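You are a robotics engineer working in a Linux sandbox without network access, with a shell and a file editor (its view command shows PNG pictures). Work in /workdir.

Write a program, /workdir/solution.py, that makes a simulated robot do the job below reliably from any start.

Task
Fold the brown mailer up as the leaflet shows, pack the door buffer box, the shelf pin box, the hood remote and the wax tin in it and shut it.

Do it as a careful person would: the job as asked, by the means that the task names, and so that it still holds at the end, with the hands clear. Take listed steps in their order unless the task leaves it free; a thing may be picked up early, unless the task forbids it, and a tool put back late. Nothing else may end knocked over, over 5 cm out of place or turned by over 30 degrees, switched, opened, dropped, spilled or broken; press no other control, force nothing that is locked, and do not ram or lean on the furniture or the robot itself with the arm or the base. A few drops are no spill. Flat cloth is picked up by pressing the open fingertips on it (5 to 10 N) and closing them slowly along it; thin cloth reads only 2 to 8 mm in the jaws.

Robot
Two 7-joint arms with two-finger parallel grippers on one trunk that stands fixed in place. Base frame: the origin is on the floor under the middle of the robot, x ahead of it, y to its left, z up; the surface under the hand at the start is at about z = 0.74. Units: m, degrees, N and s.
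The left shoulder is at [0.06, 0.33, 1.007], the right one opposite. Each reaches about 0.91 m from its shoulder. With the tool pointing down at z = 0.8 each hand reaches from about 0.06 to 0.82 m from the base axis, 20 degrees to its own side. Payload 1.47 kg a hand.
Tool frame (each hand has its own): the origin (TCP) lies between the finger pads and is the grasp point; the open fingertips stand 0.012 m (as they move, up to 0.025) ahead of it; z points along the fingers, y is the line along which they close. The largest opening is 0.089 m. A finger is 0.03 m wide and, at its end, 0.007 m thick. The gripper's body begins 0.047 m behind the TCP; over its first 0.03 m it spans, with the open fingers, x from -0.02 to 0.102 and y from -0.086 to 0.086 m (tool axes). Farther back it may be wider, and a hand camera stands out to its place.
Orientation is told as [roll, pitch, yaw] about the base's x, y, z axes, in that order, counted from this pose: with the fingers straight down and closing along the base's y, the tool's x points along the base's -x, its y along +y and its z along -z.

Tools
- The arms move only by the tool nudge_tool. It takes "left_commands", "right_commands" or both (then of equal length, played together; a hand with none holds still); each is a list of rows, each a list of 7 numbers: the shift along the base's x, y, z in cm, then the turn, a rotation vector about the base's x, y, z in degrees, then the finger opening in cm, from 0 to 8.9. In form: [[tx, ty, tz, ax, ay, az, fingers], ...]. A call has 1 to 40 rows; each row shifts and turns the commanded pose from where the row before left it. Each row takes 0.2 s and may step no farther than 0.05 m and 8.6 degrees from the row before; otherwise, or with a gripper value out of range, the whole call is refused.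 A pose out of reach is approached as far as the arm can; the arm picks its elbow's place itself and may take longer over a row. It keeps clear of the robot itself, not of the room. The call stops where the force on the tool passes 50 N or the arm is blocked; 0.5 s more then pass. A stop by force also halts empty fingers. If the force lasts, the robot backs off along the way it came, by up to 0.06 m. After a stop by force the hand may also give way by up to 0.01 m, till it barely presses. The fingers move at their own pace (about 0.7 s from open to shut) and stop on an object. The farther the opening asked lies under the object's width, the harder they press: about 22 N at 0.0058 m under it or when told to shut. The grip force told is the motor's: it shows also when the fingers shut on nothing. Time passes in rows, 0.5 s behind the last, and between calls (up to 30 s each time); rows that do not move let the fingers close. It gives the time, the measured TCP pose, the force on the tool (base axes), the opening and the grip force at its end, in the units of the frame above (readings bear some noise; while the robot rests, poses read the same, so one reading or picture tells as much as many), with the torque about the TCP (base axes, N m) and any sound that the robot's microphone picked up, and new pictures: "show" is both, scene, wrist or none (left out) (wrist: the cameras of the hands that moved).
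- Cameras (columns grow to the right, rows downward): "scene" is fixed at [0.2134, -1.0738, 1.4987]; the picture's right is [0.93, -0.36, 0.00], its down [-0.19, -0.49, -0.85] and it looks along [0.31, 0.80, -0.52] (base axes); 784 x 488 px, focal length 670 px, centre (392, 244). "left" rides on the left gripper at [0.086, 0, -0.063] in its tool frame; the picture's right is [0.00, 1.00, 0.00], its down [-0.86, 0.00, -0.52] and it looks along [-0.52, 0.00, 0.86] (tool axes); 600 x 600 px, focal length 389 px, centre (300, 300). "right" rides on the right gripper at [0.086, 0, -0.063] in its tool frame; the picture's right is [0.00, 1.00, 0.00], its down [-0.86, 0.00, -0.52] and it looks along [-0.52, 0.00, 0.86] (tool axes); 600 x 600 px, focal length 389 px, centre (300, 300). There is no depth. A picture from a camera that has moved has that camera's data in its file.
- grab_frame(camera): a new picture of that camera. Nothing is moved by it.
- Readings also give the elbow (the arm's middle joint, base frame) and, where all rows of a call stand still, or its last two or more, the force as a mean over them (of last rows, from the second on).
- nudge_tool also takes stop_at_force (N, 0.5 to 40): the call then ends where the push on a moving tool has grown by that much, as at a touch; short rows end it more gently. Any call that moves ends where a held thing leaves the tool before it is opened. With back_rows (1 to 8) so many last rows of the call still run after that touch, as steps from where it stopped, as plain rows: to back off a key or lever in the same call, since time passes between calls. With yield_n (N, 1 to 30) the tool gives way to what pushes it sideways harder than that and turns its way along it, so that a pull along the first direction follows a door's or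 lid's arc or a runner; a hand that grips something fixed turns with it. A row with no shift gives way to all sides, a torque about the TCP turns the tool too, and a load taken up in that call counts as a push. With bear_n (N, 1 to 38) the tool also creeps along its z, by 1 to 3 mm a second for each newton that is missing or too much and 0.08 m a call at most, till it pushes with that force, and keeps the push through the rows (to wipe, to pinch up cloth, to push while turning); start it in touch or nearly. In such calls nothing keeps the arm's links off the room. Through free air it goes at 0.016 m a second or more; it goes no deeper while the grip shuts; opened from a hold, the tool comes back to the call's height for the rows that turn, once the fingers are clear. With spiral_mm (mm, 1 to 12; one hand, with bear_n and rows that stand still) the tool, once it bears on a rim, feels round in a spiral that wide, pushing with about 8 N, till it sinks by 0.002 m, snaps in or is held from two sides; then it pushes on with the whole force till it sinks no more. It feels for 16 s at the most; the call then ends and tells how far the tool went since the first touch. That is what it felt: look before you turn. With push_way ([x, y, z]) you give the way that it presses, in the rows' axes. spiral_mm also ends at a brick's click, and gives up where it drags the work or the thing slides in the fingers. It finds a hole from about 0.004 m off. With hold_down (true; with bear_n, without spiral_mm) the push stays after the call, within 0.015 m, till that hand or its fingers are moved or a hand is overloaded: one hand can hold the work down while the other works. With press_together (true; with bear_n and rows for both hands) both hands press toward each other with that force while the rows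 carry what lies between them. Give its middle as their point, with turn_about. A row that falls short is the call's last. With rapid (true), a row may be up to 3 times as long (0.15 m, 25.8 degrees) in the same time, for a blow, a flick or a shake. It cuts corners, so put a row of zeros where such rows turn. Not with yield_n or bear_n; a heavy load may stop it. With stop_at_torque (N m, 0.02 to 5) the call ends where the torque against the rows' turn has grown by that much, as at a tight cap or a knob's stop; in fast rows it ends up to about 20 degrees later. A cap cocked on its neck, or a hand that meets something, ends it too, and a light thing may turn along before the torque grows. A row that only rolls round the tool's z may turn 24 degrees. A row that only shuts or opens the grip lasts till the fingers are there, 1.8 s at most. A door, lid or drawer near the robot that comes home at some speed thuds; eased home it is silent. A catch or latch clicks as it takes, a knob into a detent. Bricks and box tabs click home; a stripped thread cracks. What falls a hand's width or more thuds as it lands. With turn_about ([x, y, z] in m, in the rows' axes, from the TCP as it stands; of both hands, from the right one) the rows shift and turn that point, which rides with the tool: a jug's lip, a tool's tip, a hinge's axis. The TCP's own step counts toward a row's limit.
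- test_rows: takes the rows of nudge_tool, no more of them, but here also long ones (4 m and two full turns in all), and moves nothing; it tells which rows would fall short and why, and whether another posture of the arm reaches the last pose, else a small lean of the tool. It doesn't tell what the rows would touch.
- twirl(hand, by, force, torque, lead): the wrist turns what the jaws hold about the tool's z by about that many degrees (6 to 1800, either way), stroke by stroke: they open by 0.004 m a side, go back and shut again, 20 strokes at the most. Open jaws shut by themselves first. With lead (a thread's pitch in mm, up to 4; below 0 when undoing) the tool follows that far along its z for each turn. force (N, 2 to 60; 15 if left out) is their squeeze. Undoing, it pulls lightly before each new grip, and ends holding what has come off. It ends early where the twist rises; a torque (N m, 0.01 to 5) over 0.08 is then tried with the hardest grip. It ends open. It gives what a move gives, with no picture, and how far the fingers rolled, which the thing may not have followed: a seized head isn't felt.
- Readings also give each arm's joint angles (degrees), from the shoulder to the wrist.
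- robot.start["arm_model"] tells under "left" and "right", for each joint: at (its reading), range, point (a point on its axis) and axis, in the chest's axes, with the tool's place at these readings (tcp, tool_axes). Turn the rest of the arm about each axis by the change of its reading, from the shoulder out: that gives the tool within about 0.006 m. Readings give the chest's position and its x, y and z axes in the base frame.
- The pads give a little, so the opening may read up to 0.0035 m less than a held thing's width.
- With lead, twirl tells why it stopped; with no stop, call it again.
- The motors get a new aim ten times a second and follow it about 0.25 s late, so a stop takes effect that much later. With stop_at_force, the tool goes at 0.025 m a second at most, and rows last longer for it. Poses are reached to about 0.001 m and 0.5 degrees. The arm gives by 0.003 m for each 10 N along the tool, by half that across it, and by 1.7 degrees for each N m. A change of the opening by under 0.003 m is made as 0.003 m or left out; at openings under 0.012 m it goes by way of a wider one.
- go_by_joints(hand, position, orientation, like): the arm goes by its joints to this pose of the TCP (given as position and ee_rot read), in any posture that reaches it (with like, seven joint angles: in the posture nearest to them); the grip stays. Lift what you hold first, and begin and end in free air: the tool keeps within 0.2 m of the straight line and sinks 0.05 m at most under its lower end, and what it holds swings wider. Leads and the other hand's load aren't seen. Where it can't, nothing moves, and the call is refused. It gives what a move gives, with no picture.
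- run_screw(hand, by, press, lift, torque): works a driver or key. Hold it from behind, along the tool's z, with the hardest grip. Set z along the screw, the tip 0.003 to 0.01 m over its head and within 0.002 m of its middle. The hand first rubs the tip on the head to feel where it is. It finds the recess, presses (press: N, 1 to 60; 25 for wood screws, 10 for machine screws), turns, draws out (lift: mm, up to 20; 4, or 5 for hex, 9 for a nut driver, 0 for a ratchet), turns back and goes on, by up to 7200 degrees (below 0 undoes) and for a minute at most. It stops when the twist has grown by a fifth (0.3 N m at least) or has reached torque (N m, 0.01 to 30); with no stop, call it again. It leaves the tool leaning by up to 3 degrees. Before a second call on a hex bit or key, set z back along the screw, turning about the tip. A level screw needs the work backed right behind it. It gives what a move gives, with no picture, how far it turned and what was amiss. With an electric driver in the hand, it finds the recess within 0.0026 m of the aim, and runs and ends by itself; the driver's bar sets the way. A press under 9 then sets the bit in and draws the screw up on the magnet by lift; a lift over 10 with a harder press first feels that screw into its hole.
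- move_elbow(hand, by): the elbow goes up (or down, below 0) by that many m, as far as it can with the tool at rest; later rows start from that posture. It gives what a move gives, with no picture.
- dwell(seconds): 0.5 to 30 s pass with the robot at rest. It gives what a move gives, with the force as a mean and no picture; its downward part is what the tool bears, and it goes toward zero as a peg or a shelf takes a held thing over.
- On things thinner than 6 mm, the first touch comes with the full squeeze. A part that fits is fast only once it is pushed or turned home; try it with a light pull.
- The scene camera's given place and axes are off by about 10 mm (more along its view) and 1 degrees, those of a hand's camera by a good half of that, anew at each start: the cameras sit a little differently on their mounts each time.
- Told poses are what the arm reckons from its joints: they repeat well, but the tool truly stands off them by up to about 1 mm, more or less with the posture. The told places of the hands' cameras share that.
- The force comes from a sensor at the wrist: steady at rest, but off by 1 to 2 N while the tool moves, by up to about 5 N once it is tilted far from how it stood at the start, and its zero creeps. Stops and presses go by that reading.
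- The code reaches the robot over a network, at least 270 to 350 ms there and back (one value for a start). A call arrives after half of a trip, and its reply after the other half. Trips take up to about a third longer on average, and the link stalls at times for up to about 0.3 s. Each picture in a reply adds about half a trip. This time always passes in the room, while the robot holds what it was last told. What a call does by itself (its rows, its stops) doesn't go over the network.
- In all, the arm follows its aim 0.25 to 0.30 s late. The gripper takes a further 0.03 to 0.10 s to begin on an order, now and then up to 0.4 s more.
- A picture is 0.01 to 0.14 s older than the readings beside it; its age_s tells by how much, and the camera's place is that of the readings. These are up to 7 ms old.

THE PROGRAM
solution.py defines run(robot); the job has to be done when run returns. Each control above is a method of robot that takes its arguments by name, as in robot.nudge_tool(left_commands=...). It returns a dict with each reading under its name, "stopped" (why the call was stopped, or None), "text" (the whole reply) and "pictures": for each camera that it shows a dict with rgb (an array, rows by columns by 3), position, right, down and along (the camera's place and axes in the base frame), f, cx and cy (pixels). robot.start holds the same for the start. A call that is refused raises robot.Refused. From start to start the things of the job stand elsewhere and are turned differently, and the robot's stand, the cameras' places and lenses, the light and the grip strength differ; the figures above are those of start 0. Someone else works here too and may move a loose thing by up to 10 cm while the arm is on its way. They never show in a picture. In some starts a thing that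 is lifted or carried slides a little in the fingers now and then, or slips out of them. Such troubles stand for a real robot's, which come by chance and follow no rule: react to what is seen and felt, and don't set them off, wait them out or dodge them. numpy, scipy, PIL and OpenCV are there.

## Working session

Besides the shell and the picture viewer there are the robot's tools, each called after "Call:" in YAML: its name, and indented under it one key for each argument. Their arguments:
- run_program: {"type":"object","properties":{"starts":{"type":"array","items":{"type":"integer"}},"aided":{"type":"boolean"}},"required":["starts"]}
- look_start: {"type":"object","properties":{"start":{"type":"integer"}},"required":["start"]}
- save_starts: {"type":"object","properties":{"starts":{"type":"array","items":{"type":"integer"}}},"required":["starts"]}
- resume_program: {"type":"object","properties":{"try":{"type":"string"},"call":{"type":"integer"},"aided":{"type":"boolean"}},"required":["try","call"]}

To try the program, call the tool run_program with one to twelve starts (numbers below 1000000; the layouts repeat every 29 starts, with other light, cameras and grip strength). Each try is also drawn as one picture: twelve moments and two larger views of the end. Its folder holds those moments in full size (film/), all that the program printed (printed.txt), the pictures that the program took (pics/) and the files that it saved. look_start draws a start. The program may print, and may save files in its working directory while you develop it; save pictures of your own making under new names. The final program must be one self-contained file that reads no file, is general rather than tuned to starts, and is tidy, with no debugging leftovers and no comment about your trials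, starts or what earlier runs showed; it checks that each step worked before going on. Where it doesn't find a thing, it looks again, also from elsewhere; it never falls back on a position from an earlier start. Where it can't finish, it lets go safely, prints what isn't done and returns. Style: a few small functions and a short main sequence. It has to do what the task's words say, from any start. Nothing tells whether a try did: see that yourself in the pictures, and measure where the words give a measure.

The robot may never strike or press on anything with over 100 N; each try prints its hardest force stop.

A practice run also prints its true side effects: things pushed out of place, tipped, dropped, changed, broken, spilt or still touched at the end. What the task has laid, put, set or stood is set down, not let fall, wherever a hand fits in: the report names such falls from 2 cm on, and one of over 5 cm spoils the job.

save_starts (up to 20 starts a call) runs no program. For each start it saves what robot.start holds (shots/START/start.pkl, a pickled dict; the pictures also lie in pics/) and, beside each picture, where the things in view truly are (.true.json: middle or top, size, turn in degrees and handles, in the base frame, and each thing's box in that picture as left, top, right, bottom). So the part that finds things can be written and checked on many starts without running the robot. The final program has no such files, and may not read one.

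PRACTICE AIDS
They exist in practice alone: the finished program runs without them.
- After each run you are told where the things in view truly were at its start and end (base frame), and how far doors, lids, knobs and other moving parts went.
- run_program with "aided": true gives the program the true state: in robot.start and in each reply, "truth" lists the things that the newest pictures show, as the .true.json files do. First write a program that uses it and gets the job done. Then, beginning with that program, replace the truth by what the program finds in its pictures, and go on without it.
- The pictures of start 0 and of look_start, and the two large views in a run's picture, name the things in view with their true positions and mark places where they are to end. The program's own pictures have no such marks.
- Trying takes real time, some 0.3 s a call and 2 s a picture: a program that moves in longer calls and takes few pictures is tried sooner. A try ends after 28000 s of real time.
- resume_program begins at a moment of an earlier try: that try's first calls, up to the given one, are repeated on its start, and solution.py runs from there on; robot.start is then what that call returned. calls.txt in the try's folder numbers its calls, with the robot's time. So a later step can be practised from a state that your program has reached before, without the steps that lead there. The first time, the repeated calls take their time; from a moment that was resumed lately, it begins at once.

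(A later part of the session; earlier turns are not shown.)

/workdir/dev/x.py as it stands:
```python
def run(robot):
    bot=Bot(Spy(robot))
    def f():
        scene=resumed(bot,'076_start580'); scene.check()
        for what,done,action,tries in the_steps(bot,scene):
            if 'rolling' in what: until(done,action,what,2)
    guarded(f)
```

```bash
cd /workdir; cat src/a_geo.py src/c_bot.py
```

```text
"""Fold the roll-end mailer, pack the four things in it and shut it.

Lengths are in mm and angles in degrees. A hand or a side is +1 (left) or -1 (right).
The mailer's own axes are u (toward the lid), v (to its left) and z (up from the table),
with the origin under the middle of its floor.
"""
from collections import namedtuple
from functools import partial
from itertools import permutations

import cv2
import numpy as np
from scipy.spatial.transform import Rotation

LEFT, RIGHT = 1, -1
BOTH = (LEFT, RIGHT)
NAME = {LEFT: 'left', RIGHT: 'right'}
TABLE = 740.0
OPEN = 89
FAR = 680  # from a shoulder; beyond it an upright hand is at the end of its reach
UP = np.array([0.0, 0.0, 1.0])
TOOL_DOWN = np.diag([-1.0, 1.0, -1.0])
ramp = np.interp


class Failed(Exception):
    """A step did not work and cannot be made good."""


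# ---------------------------------------------------------------- geometry

def sin(a):
    return np.sin(np.radians(a))


def cos(a):
    return np.cos(np.radians(a))


def wrap(a, low=-180):
    return (a - low) % 360 + low


def vec(*parts):
    return np.array(parts, float)


def level(azimuth):
    return vec(cos(azimuth), sin(azimuth), 0)


def azimuth_of(d):
    return np.degrees(np.arctan2(d[1], d[0]))


def rot(axis, angle):
    axis = np.asarray(axis, float)
    return Rotation.from_rotvec(axis / np.linalg.norm(axis) * angle, degrees=True).as_matrix()


def turn_of(matrix):
    return Rotation.from_matrix(matrix).as_rotvec(degrees=True)


def span(a, b, step):
    return np.linspace(a, b, int(abs(b - a) / step) + 2)


def attitude(camera, lean=0, toward=0):
    """Fingers down, the hand's camera at an azimuth, its body leaning toward another."""
    return rot(level(toward + 90), lean) @ rot(UP, camera - 180) @ TOOL_DOWN


def leaning(camera, lean):
    """The same with the lean as a level vector."""
    return attitude(camera, np.linalg.norm(lean), azimuth_of(lean))


def lean_of(axes):
    """The lean of an attitude as a level vector."""
    return level(azimuth_of(-axes[:, 2])) * np.degrees(np.arccos(min(-axes[2, 2], 1)))


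def roll_of(h, axes):
    """The camera's azimuth, mirrored for the left hand, in the range that the wrist can pass through."""
    upright = leaning(180, lean_of(axes)).T @ axes
    return wrap(-h * (180 - azimuth_of(upright[:, 0])), -145)


def tip_length(width):
    """How far the fingertips stand ahead of the TCP at this opening."""
    return np.sqrt(55 ** 2 - (width / 2 - 9) ** 2) - 29.9


class Pose(namedtuple('Pose', 'at axes width')):
    """A hand's TCP and axes in the base frame, and its opening."""

    def shifted(self, by):
        return self._replace(at=self.at + by)

    def at_height(self, z):
        return self._replace(at=vec(*self.at[:2], TABLE + z))

    def opened(self, width):
        return self._replace(width=width)


class Frame:
    """A place and turn on the table."""

    def __init__(self, x, y, yaw):
        self.x, self.y, self.yaw = x, y, yaw
        self.origin, self.axes = vec(x, y, TABLE), rot(UP, yaw)

    def world(self, p):
        return self.origin + np.asarray(p, float) @ self.axes.T

    def local(self, p):
        return (p - self.origin) @ self.axes

    def pose(self, p, axes, width=0, finger=None):
        """The pose with the middle of the fingertips at p, or else the lowest corner
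        of the pad that lies in the direction `finger`."""
        tip = vec(0, 0, tip_length(width))
        if finger is not None:
            tip[0] = -15 * np.clip(axes[2, 0] / 0.15, -1, 1)
            tip[1] = width / 2 * np.sign(axes[:, 1] @ finger)
        return Pose(self.world(p - axes @ tip), self.axes @ axes, width)


BASE = Frame(0, 0, 0)


# ---------------------------------------------------------------- the things

def mailer_panels():
    """name: (parent, point on its crease, direction away from the crease, outline when flat)"""
    def both_sides(half):
        return half + [(u, -v) for u, v in half[::-1]]

    panels = {
        'floor': (None, (59, 0), (-1, 0), both_sides([(-59, 98.3), (59, 98.3)])),
        'front': ('floor', (-59, 0), (-1, 0),
                  both_sides([(-110, 2), (-113, 8), (-121, 11), (-121, 95), (-59, 95)])),
        'back': ('floor', (59, 0), (1, 0), both_sides([(59, 95), (122, 95)])),
        'lid': ('back', (122, 0), (1, 0), both_sides([(122, 87), (237, 87)])),
        'tuck': ('lid', (237, 0), (1, 0), both_sides([(237, 82.5), (275, 82.5), (288.5, 76.5), (294.3, 62)])),
    }
    ear = [(61, 95), (119.5, 95), (117.5, 125), (104.5, 149.5), (61, 149.5)]
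    wing = [(125, 86.5), (132, 104), (144, 120), (159, 133), (178, 141), (212, 141), (230, 86.5)]
    for s in BOTH:
        for name, parent, outline in (
                ('front ear', 'front', [(-u, v) for u, v in ear]), ('back ear', 'back', ear),
                ('wing', 'lid', wing),
                ('outer', 'floor', [(-60, 98.3), (60, 98.3), (60, 161.4), (-60, 161.4)]),
                ('top', ('outer', s), [(-57, 161.4), (57, 161.4), (57, 168.1), (-57, 168.1)]),
                ('inner', ('top', s), [(-56.5, 168.1), (56.5, 168.1), (53.5, 230), (-53.5, 230)])):
            panels[name, s] = (parent, (0, s * outline[0][1]), (0, s), [(u, s * v) for u, v in outline])
    return panels


PANELS = mailer_panels()
MIDDLE = vec(55, 0, 0)  # of the flat blank


class Slab:
    """An upright prism, with points along the rims of its two faces."""

    def __init__(self, outline, height):
        outline = np.array(outline, float)
        if cv2.contourArea(outline.astype('f4'), oriented=True) < 0:
            outline = outline[::-1]
        self.corners = np.array([[[*p, z] for p in outline] for z in (0, height)])
        points, outward = [], []
        for a, b in zip(outline, np.roll(outline, -1, 0)):
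            count = max(int(np.linalg.norm(b - a) / 4), 1)
            for k in (np.arange(count) + 0.5) / count:
                points += [[*(a + (b - a) * k), z] for z in (0, height)]
                outward += 2 * [vec(b[1] - a[1], a[0] - b[0], 0) / np.linalg.norm(b - a)]
        self.points, self.outward = np.array(points), np.array(outward)
        self.faces = np.outer(np.sign(self.points[:, 2] - height / 2), UP)


class Mailer:
    """The mailer's place and the angles of its creases."""
    slabs = {name: Slab(panel[3], 3) for name, panel in PANELS.items()}

    def __init__(self, frame, folds=()):
        self.frame, self.folds = frame, {**dict.fromkeys(PANELS, 0.0), **dict(folds)}

    def parts(self):
        """(slab, axes, origin) of each panel in the base frame."""
        placed = {None: (self.frame.axes, self.frame.origin)}
        for name, (parent, crease, away, _) in PANELS.items():
            axes, origin = placed[parent]
            crease, fold = vec(*crease, 1.5), rot((away[1], -away[0], 0), self.folds[name])
            placed[name] = axes @ fold, origin + axes @ (crease - fold @ crease)
        return [(self.slabs[name], *placed[name]) for name in PANELS]


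# A thing's top is painted in patches: (x, y, length, width, corner radius, log of its colour over the table's).
Kind = namedtuple('Kind', 'height patches')
KINDS = {
    'door buffer box': Kind(17, [(0, 0, 66, 44, 0, (0.54, 0.5, 0.45)), (0, -5, 66, 2, 0, (-0.2, 0, -0.1)),
                                 (16.5, -14, 21, 9, 0, (0, 0, 0)), (-1, 8, 54, 5, 0, (0.3, 0.33, 0.28))]),
    'hood remote': Kind(16, [(0, 0, 78, 36, 4, (-0.7, -0.7, -0.7)), (-27, 0, 6, 20, 0, (-0.1, -0.1, -0.1)),
                             *[(x, 0, 10.5, 10.5, 5.2, (0.2, 0.2, 0.2)) for x in (-15, -1.3, 12.5)],
                             (26.5, 0, 10.5, 10.5, 5.2, (-0.5, 0, -0.5))]),
    'shelf pin box': Kind(18, [(0, 0, 40, 62, 0, (-0.5, -0.2, 0.17)), (-5, 0, 2, 62, 0, (0.3, 0.3, 0.35)),
                               (-13, -16, 11, 22, 0, (0.25, 0.22, 0.22)), (7.5, 0, 6, 50, 0, (0.1, 0.15, 0.3))]),
    'wax tin': Kind(18, [(0, 0, 48, 48, 24, (0.2, -0.46, -0.6))]),
}


class Thing:
    """One of the things to pack. Its length lies along the frame's first axis; it is taken across its width."""

    def __init__(self, name, frame, floor=0):
        self.name, self.frame, self.floor = name, frame, floor
        self.length, self.width = KINDS[name].patches[0][2:4]
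        self.round = self.length == self.width

    def parts(self):
        corners = [(1, 1), (-1, 1), (-1, -1), (1, -1)] * vec(self.length, self.width) / 2
        return [(Slab(corners, KINDS[self.name].height), self.frame.axes, self.frame.origin)]


# ---------------------------------------------------------------- the robot

def shoulder(h):
    return vec(60, 330 * h, 1007)


def outward(h, point):
    return level(azimuth_of(point - shoulder(h)))


def fill_in(poses, step, turn):
    """The poses after the first, with more between them where they lie too far apart for a row."""
    path = []
    for a, b in zip(poses, poses[1:]):
        twist = turn_of(b.axes @ a.axes.T)
        count = max(1, int(np.ceil(max(np.linalg.norm(b.at - a.at) / step, np.linalg.norm(twist) / turn) - 1e-6)))
        path += [Pose(a.at + (b.at - a.at) * k, Rotation.from_rotvec(twist * k, degrees=True).as_matrix() @ a.axes,
                      a.width + (b.width - a.width) * k) for k in np.arange(1, count + 1) / count]
    return path


def row(a, b):
    return np.r_[(b.at - a.at) / 10, turn_of(b.axes @ a.axes.T), np.clip(b.width, 0, OPEN) / 10].tolist()


def swing(h, start, goal):
    """The way between two poses on which the wrist rolls the way round that it can."""
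    rolls, leans = (np.array(part) for part in zip(*[(roll_of(h, p.axes), lean_of(p.axes)) for p in (start, goal)]))
    return [Pose(start.at + (goal.at - start.at) * k, leaning(-h * (rolls @ (1 - k, k)), (1 - k, k) @ leans),
                 goal.width) for k in np.linspace(0, 1, int(np.ptp(rolls) / 90) + 2)[1:]]


class Bot:
    """The robot in mm, with the pose that each hand was last told."""

    def __init__(self, robot):
        self.robot, self.reply = robot, robot.start
        self.cameras = {h: Camera() for h in BOTH}
        self.aim = {h: self.pose(h) for h in BOTH}
        self.bearing = {}  # the force of a hand that holds the work down

    def read(self, h, name):
        return np.array(self.reply[f'{NAME[h]}_{name}'])

    def pose(self, h):
        axes = Rotation.from_euler('xyz', self.read(h, 'ee_rot'), degrees=True).as_matrix() @ TOOL_DOWN
        return Pose(self.read(h, 'position') * 1000, axes, min(float(self.read(h, 'width')) * 1000, OPEN))

    def force(self, h):
        return self.read(h, 'contact_force')

    def tip(self, h):
        at, axes, width = self.pose(h)
        return at + axes[:, 2] * tip_length(width)

    def aim_here(self, h):
        self.aim[h] = self.pose(h).opened(self.aim[h].width)

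    def fell_short(self, h):
        pose, aim = self.pose(h), self.aim[h]
        return (np.linalg.norm(pose.at - aim.at) > 5 + np.linalg.norm(self.force(h))
                or np.linalg.norm(turn_of(pose.axes @ aim.axes.T)) > 4)

    def move_both(self, ways, step=35, turn=7, **options):
        """Lead each hand through its poses. Tells whether they got to the end."""
        paths = {h: fill_in([self.aim[h], *way], step, turn) for h, way in ways.items()}
        count = max(map(len, paths.values()))
        self.bearing = {h: force for h, force in self.bearing.items() if h not in ways}
        for first in range(0, count, 40):
            rows = {}
            for h, path in paths.items():
                poses = [self.aim[h]] + [path[min(i, len(path) - 1)] for i in range(first, min(first + 40, count))]
                rows[NAME[h] + '_commands'], self.aim[h] = list(map(row, poses, poses[1:])), poses[-1]
            self.reply = self.robot.nudge_tool(**rows, **options)
            short = [h for h in paths if self.reply['stopped'] or 'bear_n' not in options and self.fell_short(h)]
            for h in paths if 'bear_n' in options else short:
                self.aim_here(h)
            if short:
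                self.bear_again()
                return False
        return True

    def move(self, h, *way, **options):
        return self.move_both({h: way}, **options)

    def shift(self, h, by, **options):
        return self.move(h, self.aim[h].shifted(by), **options)

    def grip(self, h, width):
        self.move(h, self.aim[h].opened(width))
        return self.pose(h).width

    def travel(self, stops):
        """Take each hand through free air by way of its stops. Tells whether they got there."""
        ways = {h: [pose for a, b in zip([self.aim[h], *way], way) for pose in swing(h, a, b)]
                for h, way in stops.items()}
        return self.move_both(ways, turn=8.4)

    def jump(self, h, pose):
        """Go to the pose by the joints, with the elbow high and well away from the other arm."""
        angles = Rotation.from_matrix(pose.axes @ TOOL_DOWN).as_euler('xyz', degrees=True)
        like = [5, -10, 0, 110, 0, 75, 10 - roll_of(h, pose.axes)]
        try:
            self.reply = self.robot.go_by_joints(hand=NAME[h], position=(pose.at / 1000).tolist(),
                                                 orientation=angles.tolist(), like=like)
            self.aim_here(h)
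        except self.robot.Refused:
            self.travel({h: [pose]})

    def view(self, h):
        return View(self.robot.grab_frame(camera=NAME[h])['pictures'][NAME[h]], self.cameras[h])

    def touch(self, h, pose):
        """Lower the hand past the pose till it touches. Tells how high above the pose that was."""
        self.move(h, pose.shifted(6 * UP))
        self.move(h, pose.shifted(-8 * UP), step=1.5, stop_at_force=2.5)
        return self.pose(h).at[2] - pose.at[2]

    def bear(self, h, force):
        """Press down and keep pressing, making up for the way the arm gives outward."""
        give = 0.33 * force * outward(h, self.aim[h].at)
        self.move(h, *[self.aim[h].shifted(-k * give) for k in (0, 0.2, 0.5, 0.75, 0.9, 1, 1, 1, 1, 1)],
                  bear_n=force, hold_down=True, push_way=[0, 0, -1])
        self.bearing[h] = force

    def bear_again(self):
        """A hard stop of one hand makes the other give up its hold."""
        for h, force in list(self.bearing.items()):
            if self.force(h)[2] < force / 2:
                self.aim_here(h)
                self.bear(h, force)

    def hold(self, h, pose, force):
        self.touch(h, pose)
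        self.bear(h, force)

    def let_up(self, hands, height):
        """Ease off what the hands press on, and lift them."""
        goals, ways = {h: self.pose(h).opened(self.aim[h].width).shifted(height * UP) for h in hands}, {}
        for h in hands:
            ease = max(self.force(h)[2], 0) * (0.33 * outward(h, self.aim[h].at) + UP / 1.5)
            ways[h] = [self.aim[h].shifted(k * ease) for k in (0.25, 0.5, 0.75, 1, 1)]
        self.move_both(ways)
        for _ in range(3):
            for h in hands:
                self.aim_here(h)
            if self.move_both({h: [goal] for h, goal in goals.items()}, step=12):
                return


def pressed(h, pose, depth):
    """The aim that presses down at the pose, making up for the way the arm gives outward."""
    return pose.shifted(-depth * (UP + 0.45 * outward(h, pose.at)))
```

```bash
cd /workdir; cat src/d_scene.py src/g_pack.py
```

```text
# ---------------------------------------------------------------- keeping track

# Where the right hand looks from: its fingertips, its camera's azimuth and its lean toward that.
SURVEY = [((395, -230, 410), 165, 12), ((620, -170, 280), 0, 0), ((560, -114, 305), -90, 0)]
OTHER_LOOKS = [((560, -420, 300), -90, 0), ((640, -300, 300), 180, 0), ((480, -380, 280), 0, 0)]


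def look_poses(look):
    (x, y, z), camera, lean = look
    return {h: BASE.pose((x, -h * y, z), attitude(-h * camera, lean, -h * camera), OPEN) for h in BOTH}


def both_views(bot):
    """Pictures from both hands, which are in free air. An elbow that has wandered off is brought back first."""
    for h in BOTH:
        if abs(bot.read(h, 'joint angles')[2]) > 20:
            bot.jump(h, bot.aim[h])
    return [bot.view(h) for h in BOTH]


def views_from(bot, poses):
    high = {h: bot.aim[h].at_height(max(bot.aim[h].at[2] - TABLE, 260)) for h in poses}
    bot.travel({h: [high[h], pose] for h, pose in poses.items()})
    return both_views(bot)


def park(bot, frame, cameras, height=130, width=None):
    """Take the hands up and out beside the mailer, and turn their cameras to these azimuths there."""
    stops = {}
    for h, camera in cameras.items():
        aim = bot.aim[h]
        goal = Pose(frame.world((-15, h * 255, height)), frame.axes @ attitude(camera),
                    aim.width if width is None else width)
        risen = aim.at_height(max(aim.at[2] - TABLE, 130))
        stops[h] = [risen, risen._replace(at=vec(*goal.at[:2], risen.at[2]),
                                          axes=attitude(-h * roll_of(h, aim.axes))), goal]
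    bot.travel(stops)


def any_angle(name, expected, most=110):
    """Choices for a crease: the expected angle first."""
    return [{name: angle} for angle in (expected, *range(0, most + 1, 8))]


class Scene:
    """What is known of the table, the mailer and the things."""

    def __init__(self, bot):
        self.bot = bot
        for h, pose in look_poses(SURVEY[0]).items():
            bot.grip(h, OPEN)
            bot.jump(h, pose)
        views = []
        for look in SURVEY + OTHER_LOOKS:
            views += views_from(bot, look_poses(look))
            if len(views) >= 2 * len(SURVEY):
                self.mailer, seen = fit_mailer(views, search_mailer(views, {}), calibrate=True,
                                               reaches=(24, 16, 10, 6, 4, 3, 3))
                self.things = {name: search_thing(name, views, DESK) for name in KINDS}
                if seen > 0.5 and all(self.things.values()):
                    break
        else:
            raise Failed('the mailer and the four things were not all found')
        bare = bare_table(views)
        self.edge = near_edge(bare)
        covered = sum(DESK.footprint(each) for each in (self.mailer, *self.things.values()))
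        self.table = bare | (distance_from(covered) < 25) & (self.edge.local(DESK.points)[..., 0] > 0)
        self.goal = work_place(self)

    @property
    def frame(self):
        return self.mailer.frame

    @property
    def folds(self):
        return self.mailer.folds

    @property
    def is_box(self):
        return self.folds['outer', LEFT] > 80

    def check(self, *choices):
        """Look at the mailer from both sides; measure its place, and its creases among these choices."""
        height = 340 if self.is_box else 250
        for turn in (0, 45, -45):
            beside = Frame(*self.frame.world(MIDDLE / 2)[:2], self.edge.yaw)
            park(self.bot, beside, {h: h * (90 + turn) for h in BOTH}, height, OPEN)
            views = both_views(self.bot)
            mailer = Mailer(self.frame, {**self.folds, **{k: v for each in choices for k, v in each[0].items()}})
            for _ in range(3):
                for each in choices:
                    mailer = choose_folds(views, mailer, each)
                loose = [name for name, angle in mailer.folds.items() if angle]
                mailer, seen = fit_mailer(views, slide_mailer(views, mailer), loose)
            if seen > 0.4:
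                self.mailer = mailer
                return seen
        raise Failed('the mailer is not as it should be')

    def in_box(self, thing):
        u, v, _ = self.frame.local(thing.frame.origin)
        return abs(u) < 50 and abs(v) < 85 and self.is_box

    def search(self, name, likely=None):
        """Look for a thing from one place after another; a faint match counts only if there is no other."""
        for look in SURVEY[::-1] + OTHER_LOOKS:
            thing = search_thing(name, views_from(self.bot, look_poses(look)), DESK)
            if thing:
                likely = Thing(name, thing.frame, 3 * self.in_box(thing))
                break
        if likely is None:
            raise Failed(f'the {name} was not found')
        self.things[name] = likely
        self.check()


def distance_from(mask):
    return cv2.distanceTransform(np.uint8(mask == 0), cv2.DIST_L2, 5) * DESK.step


def until(done, step, what, tries=3):
    """Repeat the step till it is seen to be done."""
    for _ in range(tries):
        if done():
            return
        step()
    if not done():
        raise Failed(f'{what} did not work')


# ---------------------------------------------------------------- packing

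# In the order of packing: where the hand has room to set a thing down, and where it is pushed to from there.
# The places leave the walls free for the lid's wings and tuck flap.
STOWAGE = {'hood remote': (vec(-5, 26, 0), vec(-5, 61, 0)), 'door buffer box': (vec(-5, -25, 0), vec(-5, -55, 0)),
           'shelf pin box': (vec(4, 5, 0), vec(34, 5, 0)), 'wax tin': (vec(-21, 5, 0), vec(-21, 5, 0))}
HINGE = vec(59, 0, 64.5)  # of the lid


def inside(u, v=0):
    """The hand's attitude with its fingertips at this place in the box: leaning clear of the lid and the walls."""
    return leaning(180, [ramp(u, [-5, 4, 35], [0, -5, -18]), ramp(v, [-70, -45, 45, 70], [14, 0, 0, -14])])


def hold_rim(bot, frame, h):
    """Press on a side wall, one fingertip lying across it."""
    pose = frame.pose((-28, h * 106, 67), attitude(h * 90, 10, h * 90), 36)
    bot.move(h, pose.shifted(frame.axes @ (-20, h * 40, 60)), pose.shifted(15 * UP))
    bot.touch(h, pose)
    bot.shift(h, frame.axes @ (0, -h * 2, -2))
    bot.bear(h, 28)


def lid_point(lid, tuck, along, out=0):
    """A point on the tuck flap (on the lid, where `along` is below 0), `out` off the card's middle."""
    def way(angle):
        return vec(-sin(angle), 0, cos(angle))

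    angle = lid + tuck * (along > 0)
    return HINGE + 115 * way(lid) + along * way(angle) + out * way(angle - 90)


def stand_lid_up(bot, scene):
    """Bend a lid that leans over the box back, far enough for it to spring upright."""
    def pose(lid):
        return against(frame, lid_point(lid, 0, -25) + (0, 55, 0), level(180), attitude(180, 30, 155))

    frame, start = scene.frame, scene.folds['lid']
    park(bot, frame, {LEFT: 180, RIGHT: -90}, 160, 0)
    hold_rim(bot, frame, RIGHT)
    clear = pose(start + 16)
    bot.move(LEFT, clear.shifted(frame.axes @ (-20, 120, 0)), clear)
    bot.move(LEFT, pose(0), pose(-9 - 0.8 * start), clear, step=8)
    bot.shift(LEFT, frame.axes @ (-20, 120, 0))
    bot.let_up([RIGHT], 50)
    scene.check([{'lid': 1}])


def push_home(bot, frame, h, thing):
    """Push the thing along the box's floor with the fingertips, from where it was set down to its place."""
    def behind(at, gap):
        reach, width = (thing.length / 2 + 15, 20) if way[0] else (thing.width / 2 + 12, 0)
        return frame.pose(at - way * (reach + gap) + 8 * UP, inside(spot[0]), width)

    spot, place = STOWAGE[thing.name]
    way = np.sign(place - spot)
    if way.any():
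        bot.move(h, behind(spot, 6).shifted(28 * UP))
        if bot.move(h, behind(spot, 6), step=10, stop_at_force=8):
            bot.move(h, behind(place, 0), behind(place, 8), step=8, stop_at_force=8)


def find_packed(bot, scene, h, name, floor):
    """Take the hand up, and see what lies in the box and where this thing is; `floor` tells where it was set down."""
    frame, aim, likely = scene.frame, bot.aim[h], None
    bot.move(h, aim.shifted(frame.axes @ (-5, 0, 45)), aim.shifted(frame.axes @ (-15, 0, 0)).at_height(190))
    if abs(frame.local(aim.at)[1]) < LANE - 30:
        bot.travel({h: [frame.pose((-38, h * 6, 150), attitude(-h * 90), OPEN)]})
        views = [bot.view(h)]
        scene.check()
        for each, thing in scene.things.items():
            if thing.floor:
                scene.things[each] = search_thing(each, views, around(thing.frame, 60, 3), thing.floor) or thing
        thing = search_thing(name, views, around(scene.frame, 120, 3), floor or 3, 0.35)
        likely = thing if thing and scene.in_box(thing) else None
    if likely and floor:
        scene.things[name] = likely
    else:
        scene.search(name, likely)


def set_in(bot, frame, h, goal):
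    """Carry what the hand holds round the lid and over the wall, and lower it to the goal; where that fails,
    stand it on the table again. Tells whether it stands in the box."""
    lifted, high = bot.aim[h].shifted(32 * UP), goal.at[2] - TABLE + 76
    beside = [lifted._replace(at=frame.world((u, h * LANE, lifted.at[2] - TABLE)), axes=axes)
              for u, axes in ((frame.local(lifted.at)[0], lifted.axes), (-10, goal.axes))]
    over = [beside[1].at_height(high), goal.shifted(frame.axes @ (-10, 0, 76)), goal.at_height(high)]
    if bot.move(h, lifted) and bot.travel({h: beside}) and bot.move(h, *over) and holds(bot, h):
        if lower(bot, h, goal) < 22:
            return True
    if holds(bot, h):
        bot.move(h, bot.aim[h].at_height(high), over[0], beside[1])
        lower(bot, h, beside[1].shifted(-32 * UP))
    return False


def carry_in(bot, scene, name):
    """Beside the pin box's ends there is no room for fingers: they stop over its neighbours and let it slide out."""
    frame, spot, no_room = scene.frame, STOWAGE[name][0], name == 'shelf pin box'
    height = 6 if abs(spot[1]) < 10 else 3
    h, thing = pick(bot, scene, name, height)
    if reach_of(h, thing.frame.origin) > FAR:
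        return put_aside(bot, scene, h, thing, work_zone(frame, frame))
    goal = frame.pose(spot + (26 if no_room else height + 3) * UP, inside(spot[0]), thing.width)
    taken = any(each.floor and np.linalg.norm(frame.local(each.frame.origin) - spot) < 35 for each in scene.things.values())
    floor = set_in(bot, frame, h, goal.opened(bot.aim[h].width)) * (20 if taken else 3)
    bot.grip(h, thing.width + 5)
    if floor == 3:
        bot.shift(h, (13 if no_room else 30) * UP)
        push_home(bot, frame, h, thing)
    find_packed(bot, scene, h, name, floor)


def put_right(bot, scene, name):
    """Slide a thing that lies at the wrong place in the box to its own."""
    frame, thing, place = scene.frame, scene.things[name], STOWAGE[name][1]
    park(bot, frame, {RIGHT: 180}, 160, 0)
    slide(bot, RIGHT, thing, frame.world(place) - thing.frame.origin,
          [frame.axes @ inside(u, v) for u, v, _ in (frame.local(thing.frame.origin), place)])
    find_packed(bot, scene, RIGHT, name, 3)


def pack(bot, scene, name):
    until(lambda: scene.things[name].floor, partial(carry_in, bot, scene, name), f'packing the {name}', 6)
    for _ in range(3):
        astray = [each for each, thing in scene.things.items() if thing.floor == 3
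                  and np.any(abs(scene.frame.local(thing.frame.origin) - STOWAGE[each][1]) > (9, 5.5, 1))]
        if astray:
            put_right(bot, scene, astray[0])


# ---------------------------------------------------------------- shutting the lid

def wing_pose(frame, s, angle, gap=0):
    angles, tilt = [0, 90, 130, 165], rot((0, 1, 0), ramp(angle, [0, 15, 90, 160], [0, -8, 0, 7]))
    axes = leaning(180, [ramp(angle, angles, [0, 0, -8, -18]), s * ramp(angle, angles, [24, 25, 22, 8])])
    behind = tilt @ level(s * angle)
    return against(frame, tilt @ (55 * UP + 40 * level(s * (angle + 90))) + (59, s * 86.5, 64.5) + gap * behind, behind, axes)


def fold_wing(bot, scene, s):
    frame, start = scene.frame, scene.folds['wing', s]
    park(bot, frame, {s: 180, -s: -s * 90}, width=0)
    hold_rim(bot, frame, -s)
    first = wing_pose(frame, s, start, 14)
    bot.move(s, first.shifted(frame.axes @ (-60, s * 90, 30)), first.shifted(frame.axes @ (5, s * 70, 15)), first)
    bot.move(s, *[wing_pose(frame, s, a) for a in span(start, 163, 5)], step=12)
    bot.move(s, *[wing_pose(frame, s, a) for a in span(155, 70, 8)])
    bot.shift(s, frame.axes @ (-20, s * 60, 20))
    bot.let_up([-s], 50)
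    scene.check(any_angle(('wing', s), 86, 130))


def fork_pose(frame, angle, width=6, up=0):
    return frame.pose(lid_point(0, angle, 26 + up) + (0, 60, 0), rot((0, 1, 0), -angle) @ attitude(-90, 4, 90), width)


def crease_tuck(bot, scene):
    """Take the tuck flap between the fingers and twist it over."""
    frame, start = scene.frame, scene.folds['tuck']
    park(bot, frame, {LEFT: -90, RIGHT: -90}, width=24)
    hold_rim(bot, frame, RIGHT)
    bot.move(LEFT, bot.aim[LEFT].at_height(290), fork_pose(frame, start, 24, 45), fork_pose(frame, start, 24))
    bot.grip(LEFT, 6)
    bot.move(LEFT, *[fork_pose(frame, a) for a in (*span(start, 105, 5), *span(100, 55, 6))])
    bot.move(LEFT, fork_pose(frame, 55, 20), fork_pose(frame, 55, 20, 55))
    bot.move(LEFT, frame.pose((-40, 120, 275), attitude(-90), 20))
    bot.let_up([RIGHT], 50)
    scene.check(any_angle('tuck', 56))


def between(frame, front, back):
    """The left hand's two fingertips at these points."""
    apart = back - front
    return frame.pose((front + back) / 2 + (0, 45, 0), attitude(90, azimuth_of(apart[::2]), 180), np.linalg.norm(apart))


def bending_pose(frame, lid, tuck, back_off=0):
    """One finger behind the lid, the other drawing the tuck flap toward it."""
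    front = lid_point(0, tuck, ramp(tuck, [80, 100], [36, 41]), ramp(tuck, [55, 90], [5, 1.5])) + back_off * UP
    return between(frame, *[HINGE + rot((0, 1, 0), -lid) @ (each - HINGE) for each in (front, vec(63, 0, front[2]))])


def leading_pose(frame, lid):
    tuck, on_tuck, on_lid = (ramp(lid, [0, 30, 60, 68, 74], each) for each in (
        [117, 117, 116, 114, 113], [41, 37, 35, 32, 28], [18, 35, 44, 46, 46]))
    return between(frame, lid_point(lid, tuck, on_tuck, 1.5), lid_point(lid, 0, -on_lid, 1.5))


def pushing_pose(frame, lid):
    back = lid_point(lid, 0, -46, 1.5)
    return between(frame, back - (68, 0, 0), back)


def check_lid(bot, scene):
    """A lid that is nearly shut is measured from behind, where its front edge shows against the table."""
    scene.check(any_angle('lid', 90), [{'tuck': 90}, {'tuck': 60}])
    if scene.folds['lid'] > 70:
        bot.travel({RIGHT: [scene.frame.pose((50, 0, 160), attitude(0), OPEN)]})
        mailer = Mailer(scene.frame, {**scene.folds, 'lid': 85, ('wing', LEFT): 90, ('wing', RIGHT): 90})
        scene.mailer, _ = fit_mailer([bot.view(RIGHT)], mailer, ['lid'])
        park(bot, scene.frame, {RIGHT: -90}, 250)


def shut_lid(bot, scene):
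    """Lead the lid down with its tuck flap drawn in, let the flap go behind the front wall and press the lid home."""
    frame, start = scene.frame, scene.folds['lid']
    park(bot, frame, {LEFT: 90, RIGHT: -90})
    hold_rim(bot, frame, RIGHT)
    bot.move(LEFT, bot.aim[LEFT].at_height(290), *[bending_pose(frame, start, 55, gap) for gap in (45, 25)])
    bot.move(LEFT, *[bending_pose(frame, start, a) for a in span(55, 117, 5)], step=10)
    bot.move(LEFT, *[leading_pose(frame, a) for a in span(start, 74, 3)], step=8, turn=4)
    bot.move(LEFT, pushing_pose(frame, 74), step=5, turn=4)
    bot.move(LEFT, *[pushing_pose(frame, a) for a in span(74, 90, 3)])
    bot.move(LEFT, pressed(LEFT, bot.aim[LEFT], 5), step=3)
    bot.move(LEFT, bot.aim[LEFT].shifted(10 * UP), bot.aim[LEFT].shifted(70 * UP), step=10)
    bot.let_up([RIGHT], 50)
    check_lid(bot, scene)


# ---------------------------------------------------------------- the job

def the_steps(bot, scene):
    """In the leaflet's order: what is to be done, how it is seen to be done, and how it is done."""
    def bent(angle, *names):
        return lambda: all(scene.folds[name] > angle for name in names)

    def with_room(action, *side):
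        return lambda: (clear_away(bot, scene, scene.frame), action(bot, scene, *side))

    yield 'bringing the blank to the edge', lambda: scene.folds['front'] or in_place(scene), partial(drag, bot, scene), 9
    yield 'folding the front wall', bent(55, 'front'), with_room(fold_front), 3
    yield 'lifting the lid', bent(22, 'back'), with_room(lift_back), 4
    yield 'folding the back wall', bent(55, 'back'), with_room(fold_back), 3
    for s in (RIGHT, LEFT):
        yield f'folding the {NAME[s]} ears', bent(62, ('back ear', s), ('front ear', s)), with_room(fold_ears, s), 3
    for s in (RIGHT, LEFT):
        yield f'rolling the {NAME[s]} wall in', lambda s=s: flap_angle(scene, s) > 250, with_room(fold_side, s), 4
    yield 'standing the lid upright', lambda: scene.folds['lid'] < 4, partial(stand_lid_up, bot, scene), 3
    for name in STOWAGE:
        yield f'packing the {name}', lambda name=name: scene.things[name].floor, partial(pack, bot, scene, name), 2
    for s in (RIGHT, LEFT):
        yield f'folding the {NAME[s]} wing', bent(66, ('wing', s)), partial(fold_wing, bot, scene, s), 3
    yield 'creasing the tuck flap', bent(40, 'tuck'), partial(crease_tuck, bot, scene), 3
    yield 'shutting the lid', bent(85, 'lid'), partial(shut_lid, bot, scene), 3


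def let_go(bot):
    """Set down whatever a hand holds, and take both hands up."""
    for h in BOTH:
        if bot.aim[h].width and holds(bot, h):
            lower(bot, h, bot.aim[h].at_height(28))
            bot.grip(h, bot.pose(h).width + 8)
    bot.let_up(BOTH, 80)


def run(robot):
    bot, steps = Bot(robot), [('the whole job',)]
    try:
        steps = list(the_steps(bot, Scene(bot)))
        while steps:
            what, done, action, tries = steps[0]
            until(done, action, what, tries)
            steps.pop(0)
        print('The mailer is folded, packed and shut.')
    except (Failed, robot.Refused) as trouble:
        print(f'Stopped: {trouble}. Not done:', ', '.join(step[0] for step in steps))
        let_go(bot)
```

```bash
cd /workdir; ls runs | tail -5; cat dev/lg.sh; dev/lg.sh 077_start580 | cut -c1-260 | tail -40
```

```text
076_start595
076_start596
076_start597
076_start598
077_start580
#!/bin/bash
# lg.sh run [regex of folds to hide]
sed -E "s/ (${2:-XX})=[-0-9]+\/[-0-9]+//g; s/\/-99//g; s/the commanded pose is now the measured one//; s/  +/ /g" /workdir/runs/$1/log.txt | cut -c1-190
#3 F(489.0,-60.0,-1.0) 0.00 err[0. 0. 0.] f=59/59 b=55/55 feL=81/81 beL=79/79 feR=79/79 beR=77/77
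#6 F(487.8,-60.4,-0.8) 0.85 err[-1.2 -0.4 0.2] f=57/59 b=56/55 feL=87/81 beL=81/79 feR=82/79 beR=76/77
== 6 fold_side -1 t=350
 walls 87/88 82/55 [1.5 2.1]
 walls 90/92 87/55 [1.6 2. ]
 walls 90/91 87/55 [1.8 2. ]
 walls 88/89 86/55 [1.4 2. ]
 >55 heard: click, click
 roll_in True
#70 F(488.5,-59.3,-0.3) 0.95 err[-0.5 0.7 -0.3] f=91/91 b=89/88 feL=86/81 beL=80/79 feR=89 beR=89/90 oR=88/90 toR=91/93 iR=90
== 70 fold_side 1 t=510
 SHORT 105 left [ 1.5 -3.8 5.6] [-0.2 -0.4 -0.1] [ 0.1 -0.3 0. ] [ 20. 25. 16. 118. -11. 38. -138.]
 SHORT 106 left [ 0. 5. -6.7] [0.4 0.3 0.1] [-0.2 0. -0.3] [ 17. 14. 19. 114. -6. 53. -141.]
 >110 heard: click, click
 roll_in True
#118 F(488.1,-62.4,-0.6) 0.95 err[ 0.1 -0.4 0. ] f=89 b=90/89 feL=89 beL=85 oL=92/90 toL=91/85 iL=90/94 feR=89 beR=89/90 oR=90/90 toR=93/93 iR=90/86
```

```bash
cd /workdir; dev/lg.sh 076_start582 'feL|beL|feR|beR' | tail -25; cat dev/log.py; cat dev/e.py; cat dev/mk2.sh
```

```text
#67 F(492.3,-3.3,-1.5) 0.79 err[ 0.3 -0.3 0.3] 
== 67 drag t=133
#78 F(489.2,-3.5,-0.4) 0.79 err[ 0.2 -0.5 0.2] 
== 78 fold_front t=152
#93 F(490.4,-3.7,0.0) 0.94 err[ 0.4 -0.7 0. ] f=67/70
== 93 lift_back t=195
#122 F(488.8,-2.9,-0.9) 0.93 err[ 0.8 0.1 -0. ] f=67/70 b=29/31 l=4
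== 122 fold_back t=257
#136 F(488.0,-3.6,-1.2) 0.91 err[ 1. -0.6 -0.2] f=67/70 b=65/65 l=7
== 136 fold_ears -1 t=289
#155 F(487.6,-2.2,-1.3) 0.90 err[ 0.6 0.8 -0.3] f=56/59 b=58/58 l=5
== 155 fold_ears 1 t=350
#173 F(487.4,-3.7,-1.2) 0.88 err[ 0.4 -0.7 -0.2] f=58/60 b=56/55 l=1
== 173 fold_side -1 t=411
 walls 85/84 83/55 [-0.2 2.3]
 walls 91/92 86/55 [0.4 1.8]
 roll_in True
#231 F(488.2,-8.6,-0.6) 0.81 err[ 0.2 -2.6 0.4] f=67/70 b=65/66 l=10 oR=62/51 toR=56/41 iR=60/60
== 231 fold_side -1 t=580
 walls 85/84 83/66 [-0. 1.3]
 walls 91/92 88/66 [0.5 0.4]
 SHORT 258 right [2.3 7.2 9.6] [ 0.8 -0.4 0. ] [ 0.2 -1. -0.2] [ 146. -41. -114. 123. -51. 50. -116.]
 SHORT 259 right [-2.1 -8. -9.2] [-0.9 0.4 -0.1] [ 0.7 1.4 -2.4] [ 134. -33. -97. 120. -38. 62. -123.]
 roll_in False
FAILED Failed('the mailer is not as it should be') ['guarded:1633', 'f:1733', 'do_job:1729', 'fold_side:1339', 'check:799']


# ======== dev layer
import pickle, time, traceback
np.set_printoptions(precision=1, suppress=True, linewidth=200)
Frame.__repr__ = lambda s: f'F({s.x:.1f},{s.y:.1f},{s.yaw:.1f})'
TR = {}; TRUTHS={}
import builtins
LOG=open('log.txt','w')
def print(*a,**k): builtins.print(*a,**{**k,'file':LOG},flush=True)
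def resumed(bot,run):
    d=pickle.load(open(f'/workdir/runs/{run}/scene.pkl','rb')); sc=Scene.__new__(Scene); sc.bot=bot
    for h in BOTH: bot.cameras[h].error,bot.cameras[h].gain=d['cams'][h]
    sc.edge=Frame(d['edge'][0],0,d['edge'][1]); sh=DESK.points.shape[:2]; sc.table=np.unpackbits(d['table'])[:sh[0]*sh[1]].reshape(sh)>0
    for c in ('scene','left','right'): bot.robot.grab_frame(camera=c)
    F,A=truth_mailer(); sc.mailer=Mailer(F,{k:v for k,v in A.items() if abs(v)>2}); sc.goal=work_place(sc); sc.things={}
    for n in KINDS:
        t=TR.get(n)
        if t: c=np.array(t['centre'])*1000; sc.things[n]=Thing(n,Frame(c[0],c[1],t['yaw']+90*(n in('hood remote','shelf pin box'))),3*(abs(F.local(c))[:2]<(59,95)).all())
    SC.append(sc); report(0,sc); return sc
def guarded(f):
    try: f()
    except Exception as e: print('FAILED',repr(e),[f'{f.name}:{f.lineno}' for f in traceback.extract_tb(e.__traceback__) if f.name not in ('g','<lambda>','until')]); builtins.print('FAILED')
def short(k): return (''.join(w[0] for w in k[0].split())+k[0][1]*(k[0] in('top','wing'))+'RxL'[k[1]+1]) if isinstance(k,tuple) else k[0]
def tkey(n):
    w=n.split(); s={'left':1,'right':-1}.get(w[0])
    if s is None: return w[0]
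    return ({'front':'front ear','back':'back ear','outer':'outer','inner':'inner','wall':'top','lid':'wing'}[w[1]],s)
def truth_mailer():
    T=TR
    if 'brown mailer' not in T: return None
    m=T['brown mailer']; F=Frame(m['centre'][0]*1000,m['centre'][1]*1000,wrap(m['yaw']+90))
    if 'left outer wall' in T and 'right outer wall' in T:
        d=np.array(T['left outer wall']['pivot'])-np.array(T['right outer wall']['pivot']); F=Frame(F.x,F.y,wrap(azimuth_of(d)-90))
    a={tkey(k):t['now'] for k,t in T.items() if 'now' in t}
    for k,t in T.items():
        if k.endswith(' ear') and k.split()[1] not in a:
            ax=np.array(t['axis']); ax=ax*np.sign(ax[2]+1e-9); a[k.split()[1]]=np.degrees(np.arctan2(ax[2],(F.axes.T@ax)[0]*(1 if 'back' in k else -1))) if ax[2]>.1 else 0
    return F,a
def within(n):
    import inspect
    return any(f.function==n for f in inspect.stack(0)[:9])
class Spy:
    def __init__(s,r): s.r=r; s.start=r.start; s.Refused=r.Refused; s.n=0
    def __getattr__(s,k):
        def call(**kw):
            rep=getattr(s.r,k)(**kw); s.n+=1
            if k=='grab_frame' and rep.get('truth'):
                tr=rep['truth']; tr=tr['things'] if isinstance(tr,dict) else tr
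                TR.update({t['name'].replace('brown mailer ',''):t for t in tr})
                TRUTHS[s.n]=(kw['camera'],tr,list(rep['pictures'][kw['camera']]['position'])); pickle.dump(TRUTHS,open('truths.pkl','wb'))
            for l in rep['text'].split('\n'):
                if k!='grab_frame' and not within('let_up') and l and not l.startswith(('t:','left_','right_','chest','pictures')) and 'joints allow' not in l and 'changed by as much' not in l and not ('stop_at_force' in kw and 'grown' in l) and not l.startswith(QUIET): print(f'  >{s.n}',l[:150])
            if k!='grab_frame': trace(s.n,k,kw,rep)
            return rep
        return call
TRACE=open('trace.txt','w'); SC=[]
def trace(n,k,kw,rep):
    import inspect
    F=SC[0].frame if SC else BASE; b=Bot.__new__(Bot); b.reply=rep
    names=[f.function for f in inspect.stack(0)[2:9] if f.function not in ('move','move_both','shift','g','<lambda>','until','do_job','f','with_room','guarded','run','<module>')][:2]
    o=f'{n} t{rep["t"]:.0f} '+'<'.join(names)+' '+(rep['stopped'] or '')[:12]
    for h in BOTH:
        mv=NAME[h]+'_commands' in kw or kw.get('hand')==NAME[h]
        if mv or np.linalg.norm(b.force(h))>2: o+=f" |{NAME[h][0].upper() if mv else NAME[h][0]} {F.local(b.tip(h))} F{F.axes.T@b.force(h)} w{b.pose(h).width:.0f}"+(f" q{b.read(h,'joint angles').round().astype(int)}" if mv else '')
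    tr=rep.get('truth')
    if tr:
        tr=tr['things'] if isinstance(tr,dict) else tr; keepTR=dict(TR); TR.clear(); TR.update({t['name'].replace('brown mailer ',''):t for t in tr})
        t=truth_mailer(); TR.clear(); TR.update(keepTR)
        if t: o+=f' T{F.local(t[0].origin)[:2]} {wrap(t[0].yaw-F.yaw):.1f} '+' '.join(f'{short(k)}={v:.0f}' for k,v in t[1].items() if abs(v)>2)
    TRACE.write(' '.join(o.split()).replace('[ ','[').replace(' ]',']')+'\n'); TRACE.flush()
QUIET=('hardest press','stops so far')
NOISE='let_up'
def hook(owner,name,after=None,before=None):
    f=getattr(owner,name) if owner else globals()[name]
    def g(*a,**k):
        if before: before(*a)
        r=f(*a,**k)
        if after: after(r,*a)
        return r
    setattr(owner,name,g) if owner else globals().__setitem__(name,g)
def report(seen,sc,*a):
    t=truth_mailer(); f=sc.frame
    if t:
        F,A=t; o=f'err{vec(f.x-F.x,f.y-F.y,wrap(f.yaw-F.yaw))} '+' '.join(f"{short(k)}={v:.0f}/{A.get(k,-99):.0f}" for k,v in sc.folds.items() if abs(v)>.5 or abs(A.get(k,0))>2)
    else: o=' '.join(f"{short(k)}={v:.0f}" for k,v in sc.folds.items() if abs(v)>.5)
    print(f'#{sc.bot.robot.n} {f} {seen or 0:.2f} {o}')
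def keep(sc):
    pickle.dump(dict(cams={h:(c.error,c.gain) for h,c in sc.bot.cameras.items()},edge=(sc.edge.x,sc.edge.yaw),table=np.packbits(sc.table)),open('scene.pkl','wb'))
hook(Scene,'check',report,lambda *a:[TR.pop(k) for k in list(TR) if k not in KINDS])
hook(Scene,'__init__',lambda r,sc,b:(SC.append(sc),report(0,sc),print('edge',sc.edge),keep(sc)))
def thing_seen(r,name,views,chart,*a):
    t=TR.get(name)
    if r is None: print('  not seen',name,t and t['centre'])
    elif t:
        e=vec(r.frame.x-t['centre'][0]*1000,r.frame.y-t['centre'][1]*1000,wrap(2*(r.frame.yaw-t['yaw']-90*(name in('hood remote','shelf pin box'))))/2*(name!='wax tin'))
        if abs(e).max()>3.5: print('  thing off',name,r.frame,e,len(views))
hook(None,'search_thing',thing_seen)
def is_short(r,b,h):
    if r and not within('let_up'): print(f'  SHORT {b.robot.n}',NAME[h],b.pose(h).at-b.aim[h].at,turn_of(b.pose(h).axes@b.aim[h].axes.T),b.force(h),b.read(h,'joint angles').round())
hook(Bot,'fell_short',is_short)
hook(None,'free_spot',lambda r,sc,h,t,z:print(f'#{sc.bot.robot.n} aside',t.name,t.frame,r[:2]))
def rep(bot,F,tag='',hands=BOTH,q=False):
    print(f'  {bot.robot.n}',tag,*[f"|{NAME[h][0]} {F.local(bot.tip(h))} F{F.axes.T@bot.force(h)} w{bot.pose(h).width:.0f}"+(f" q{bot.read(h,'joint angles').round().astype(int)}" if q else '') for h in hands])
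for _n in ('drag','fold_front','lift_back','fold_back','fold_ears','fold_side','stand_lid_up','carry_in','put_right','pull_out','fold_wing','crease_tuck','shut_lid'):
    hook(None,_n,None,lambda b,sc,*a,_n=_n:print(f'== {b.robot.n} {_n}',*[x for x in a if not isinstance(x,Thing)],f't={b.reply.get("t",0):.0f}'))
hook(None,'pry',lambda r,b,*a:r or print('  pry failed',b.robot.n))
hook(None,'fit_mailer',lambda r,v,m,l=(),*a:list(l)==['front','back'] and len(v)==1 and print('  walls',*['%.0f/%.0f'%(r[0].folds[k],truth_mailer()[1].get(k,-99)) for k in l],SC[0].frame.local(r[0].frame.origin)[:2]))
hook(None,'iron_top',lambda r,b,*a:r or print('  iron failed'))
hook(None,'roll_in',lambda r,b,*a:print('  roll_in',r))
hook(None,'lower',lambda r,b,*a:abs(r)>2.5 and print('  lowered',round(r,1)))
def box_seen(r,b,sc,h,name,*a):
    r=sc.things[name]; t=TR.get(name); print('  in box',name,r.floor,sc.frame.local(r.frame.origin)[:2],t and (sc.frame.local(np.array(t['centre'])*1000),t['yaw'],t['tilt']))
hook(None,'find_packed',box_seen)
def boxed(sc):
    sc.mailer.folds.update({'front':90,'back':90,**{(n,s):89 for n in ('front ear','back ear','outer','top','inner') for s in BOTH}}); return sc
hook(None,'check_lid',lambda r,b,sc:report(0,sc))
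def do_job(bot,scene):
    for what,done,action,tries in the_steps(bot,scene): until(done,action,what,tries)
def run(robot):
    bot=Bot(Spy(robot))
    def f():
        do_job(bot,Scene(bot)); builtins.print('DONE')
    guarded(f)
#!/bin/bash
cd /workdir; cat src/*.py "$@" > solution.py; python3 -c "import ast;ast.parse(open('solution.py').read())"
```

```bash
cd /workdir; sed -i 's/076_start580/076_start582/' dev/x.py; dev/mk2.sh dev/log.py dev/x.py
```

```text
(no output)
```

Call:
resume_program:
  try: "076_start582"
  call: 231
  aided: true

```text
start 582: the program ran to its end; ended at 872 s after 110 calls; force stops 0; side effects: none; picture: runs/078_start582/film.png
truly, at the start (base frame, m): brown mailer middle [0.597, -0.004, 0.741], turned -122.0 degrees; door buffer box middle [0.566, -0.354, 0.748], turned -64.0 degrees; brown mailer inside top [0.601, -0.006, 0.743], turned -122.0 degrees; shelf pin box middle [0.645, 0.301, 0.749], turned -39.0 degrees; hood remote middle [0.758, -0.341, 0.748], turned 136.0 degrees; wax tin middle [0.475, 0.198, 0.749], turned 122.0 degrees; brown mailer right inner wall middle [0.491, -0.172, 0.741], turned to 0.0 degrees (shut 90.0, open 0.0); brown mailer right wall top middle [0.509, -0.143, 0.741], turned to 0.0 degrees (shut 90.0, open 0.0); brown mailer right outer wall middle [0.528, -0.113, 0.741], turned to -0.0 degrees (shut 90.0, open 0.0); brown mailer right front ear middle [0.457, -0.058, 0.741], turned to -0.0 degrees (shut 90.0, open 0.0); brown mailer right back ear middle [0.608, -0.154, 0.741], turned to 0.0 degrees (shut 90.0, open 0.0); brown mailer front wall middle [0.521, 0.045, 0.741], turned to 0.0 degrees (shut 90.0, open 0.0); brown mailer left front ear middle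 [0.587, 0.147, 0.741], turned to -0.0 degrees (shut 90.0, open 0.0); brown mailer right lid wing middle [0.69, -0.193, 0.741], turned to 0.0 degrees (shut 90.0, open 0.0); brown mailer back wall middle [0.674, -0.052, 0.741], turned to -0.0 degrees (shut 90.0, open 0.0)
truly, at the end (base frame, m): brown mailer middle [0.494, 0.086, 0.741], turned -95.0 degrees; door buffer box middle [0.566, -0.354, 0.748], turned -64.0 degrees; brown mailer inside top [0.498, 0.086, 0.743], turned -95.0 degrees; shelf pin box middle [0.656, 0.319, 0.749], turned -40.0 degrees; wax tin middle [0.434, 0.448, 0.749], turned 122.0 degrees; brown mailer right lid wing middle [0.59, -0.033, 0.853], turned to 1.1 degrees (shut 90.0, open 0.0); brown mailer right inner wall middle [0.482, -0.069, 0.796], turned to 51.3 degrees (shut 90.0, open 0.0); brown mailer left lid wing middle [0.608, 0.187, 0.853], turned to 0.0 degrees (shut 90.0, open 0.0); brown mailer right wall top middle [0.481, -0.074, 0.763], turned to 34.7 degrees (shut 90.0, open 0.0); brown mailer left inner wall middle [0.51, 0.284, 0.742], turned to 0.5 degrees (shut 90.0, open 0.0); brown mailer right back ear middle [0.535, -0.023, 0.779], turned to 67.8 degrees (shut 90.0, open 0.0); brown mailer left wall top middle [0.507, 0.25, 0.742], turned to 0.4 degrees (shut 90.0, open 0.0); brown mailer left front ear middle [0.457, 0.189, 0.779], turned to 78.3 degrees (shut 90.0, open 0.0); brown mailer left back ear middle [0.55, 0.182, 0.78], turned to 77.8 degrees (shut 90.0, open 0.0); brown mailer right outer wall middle [0.484, -0.042, 0.751], turned to 17.0 degrees (shut 90.0, open 0.0); brown mailer right front ear middle [0.441, -0.01, 0.779], turned to 80.5 degrees (shut 90.0, open 0.0)
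truly, parts that move: brown mailer right inner wall turns from 90 (shut) to 0 (open) degrees: 0 at the start, 0 to 110.7 on the way, 51.3 at the end; brown mailer right wall top turns from 90 (shut) to 0 (open) degrees: 0 at the start, -0.8 to 76.4 on the way, 34.7 at the end; brown mailer right outer wall turns from 90 (shut) to 0 (open) degrees: -0 at the start, -0 to 90.4 on the way, 17 at the end; brown mailer right front ear turns from 90 (shut) to 0 (open) degrees: -0 at the start, -1.8 to 138.7 on the way, 80.5 at the end; brown mailer right back ear turns from 90 (shut) to 0 (open) degrees: 0 at the start, -1.1 to 133.6 on the way, 67.8 at the end; brown mailer front wall turns from 90 (shut) to 0 (open) degrees: 0 at the start, 0 to 135.7 on the way, 90.6 at the end; brown mailer left front ear turns from 90 (shut) to 0 (open) degrees: -0 at the start, -1.8 to 134.5 on the way, 78.3 at the end; brown mailer right lid wing turns from 90 (shut) to 0 (open) degrees: 0 at the start, -1.3 to 12 on the way, 1.1 at the end
FAILED
```

```bash
cd /workdir; dev/lg.sh 078_start582 | tail -30
```

```text
#3 F(488.0,-6.0,-1.0) 0.00 err[0. 0. 0.] f=70/70 b=66/66 beL=74/74 feR=80/80 beR=78/78 oR=51/51 toR=41/41 iR=60/60
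#6 F(488.0,-7.3,-0.7) 0.79 err[-0. -1.3 0.3] f=67/70 b=67/66 feL=0/77 beL=77/74 feR=86 beR=80/78 oR=52/51 toR=40/41 iR=59/60
== 6 fold_side -1 t=584
 walls 87/85 83/83 [ 1.1 -1.1]
 walls 87/87 88/89 [ 0.5 -1.1]
 >29 stopped in row 6 (right hand): the held thing left the tool; 
 roll_in False
#39 F(495.3,85.7,-4.0) 0.60 err[ 1.3 -0.3 -0. ] f=68/70 b=66/64 l=0/2 feL=0/78 beL=77/78 feR=85 beR=79 oR=52 toR=44 iR=60/59
#46 aside shelf pin box F(646.0,301.0,50.0) [656. 320.]
#62 aside wax tin F(477.0,367.0,0.0) [434. 446.]
== 71 fold_side -1 t=750
 walls 87/85 84/84 [ 0.4 -1.8]
 walls 87/91 88/88 [ 0.6 -2.5]
 roll_in False
#110 F(494.4,86.5,-4.6) 0.58 err[0.4 0.5 0.4] f=70/70 b=67/66 feL=0/78 beL=84/78 feR=83/80 beR=76/68 oR=41/17 toR=51/35 iR=66/51
FAILED Failed('rolling the right wall in did not work') ['guarded:1658', 'f:1761']
```

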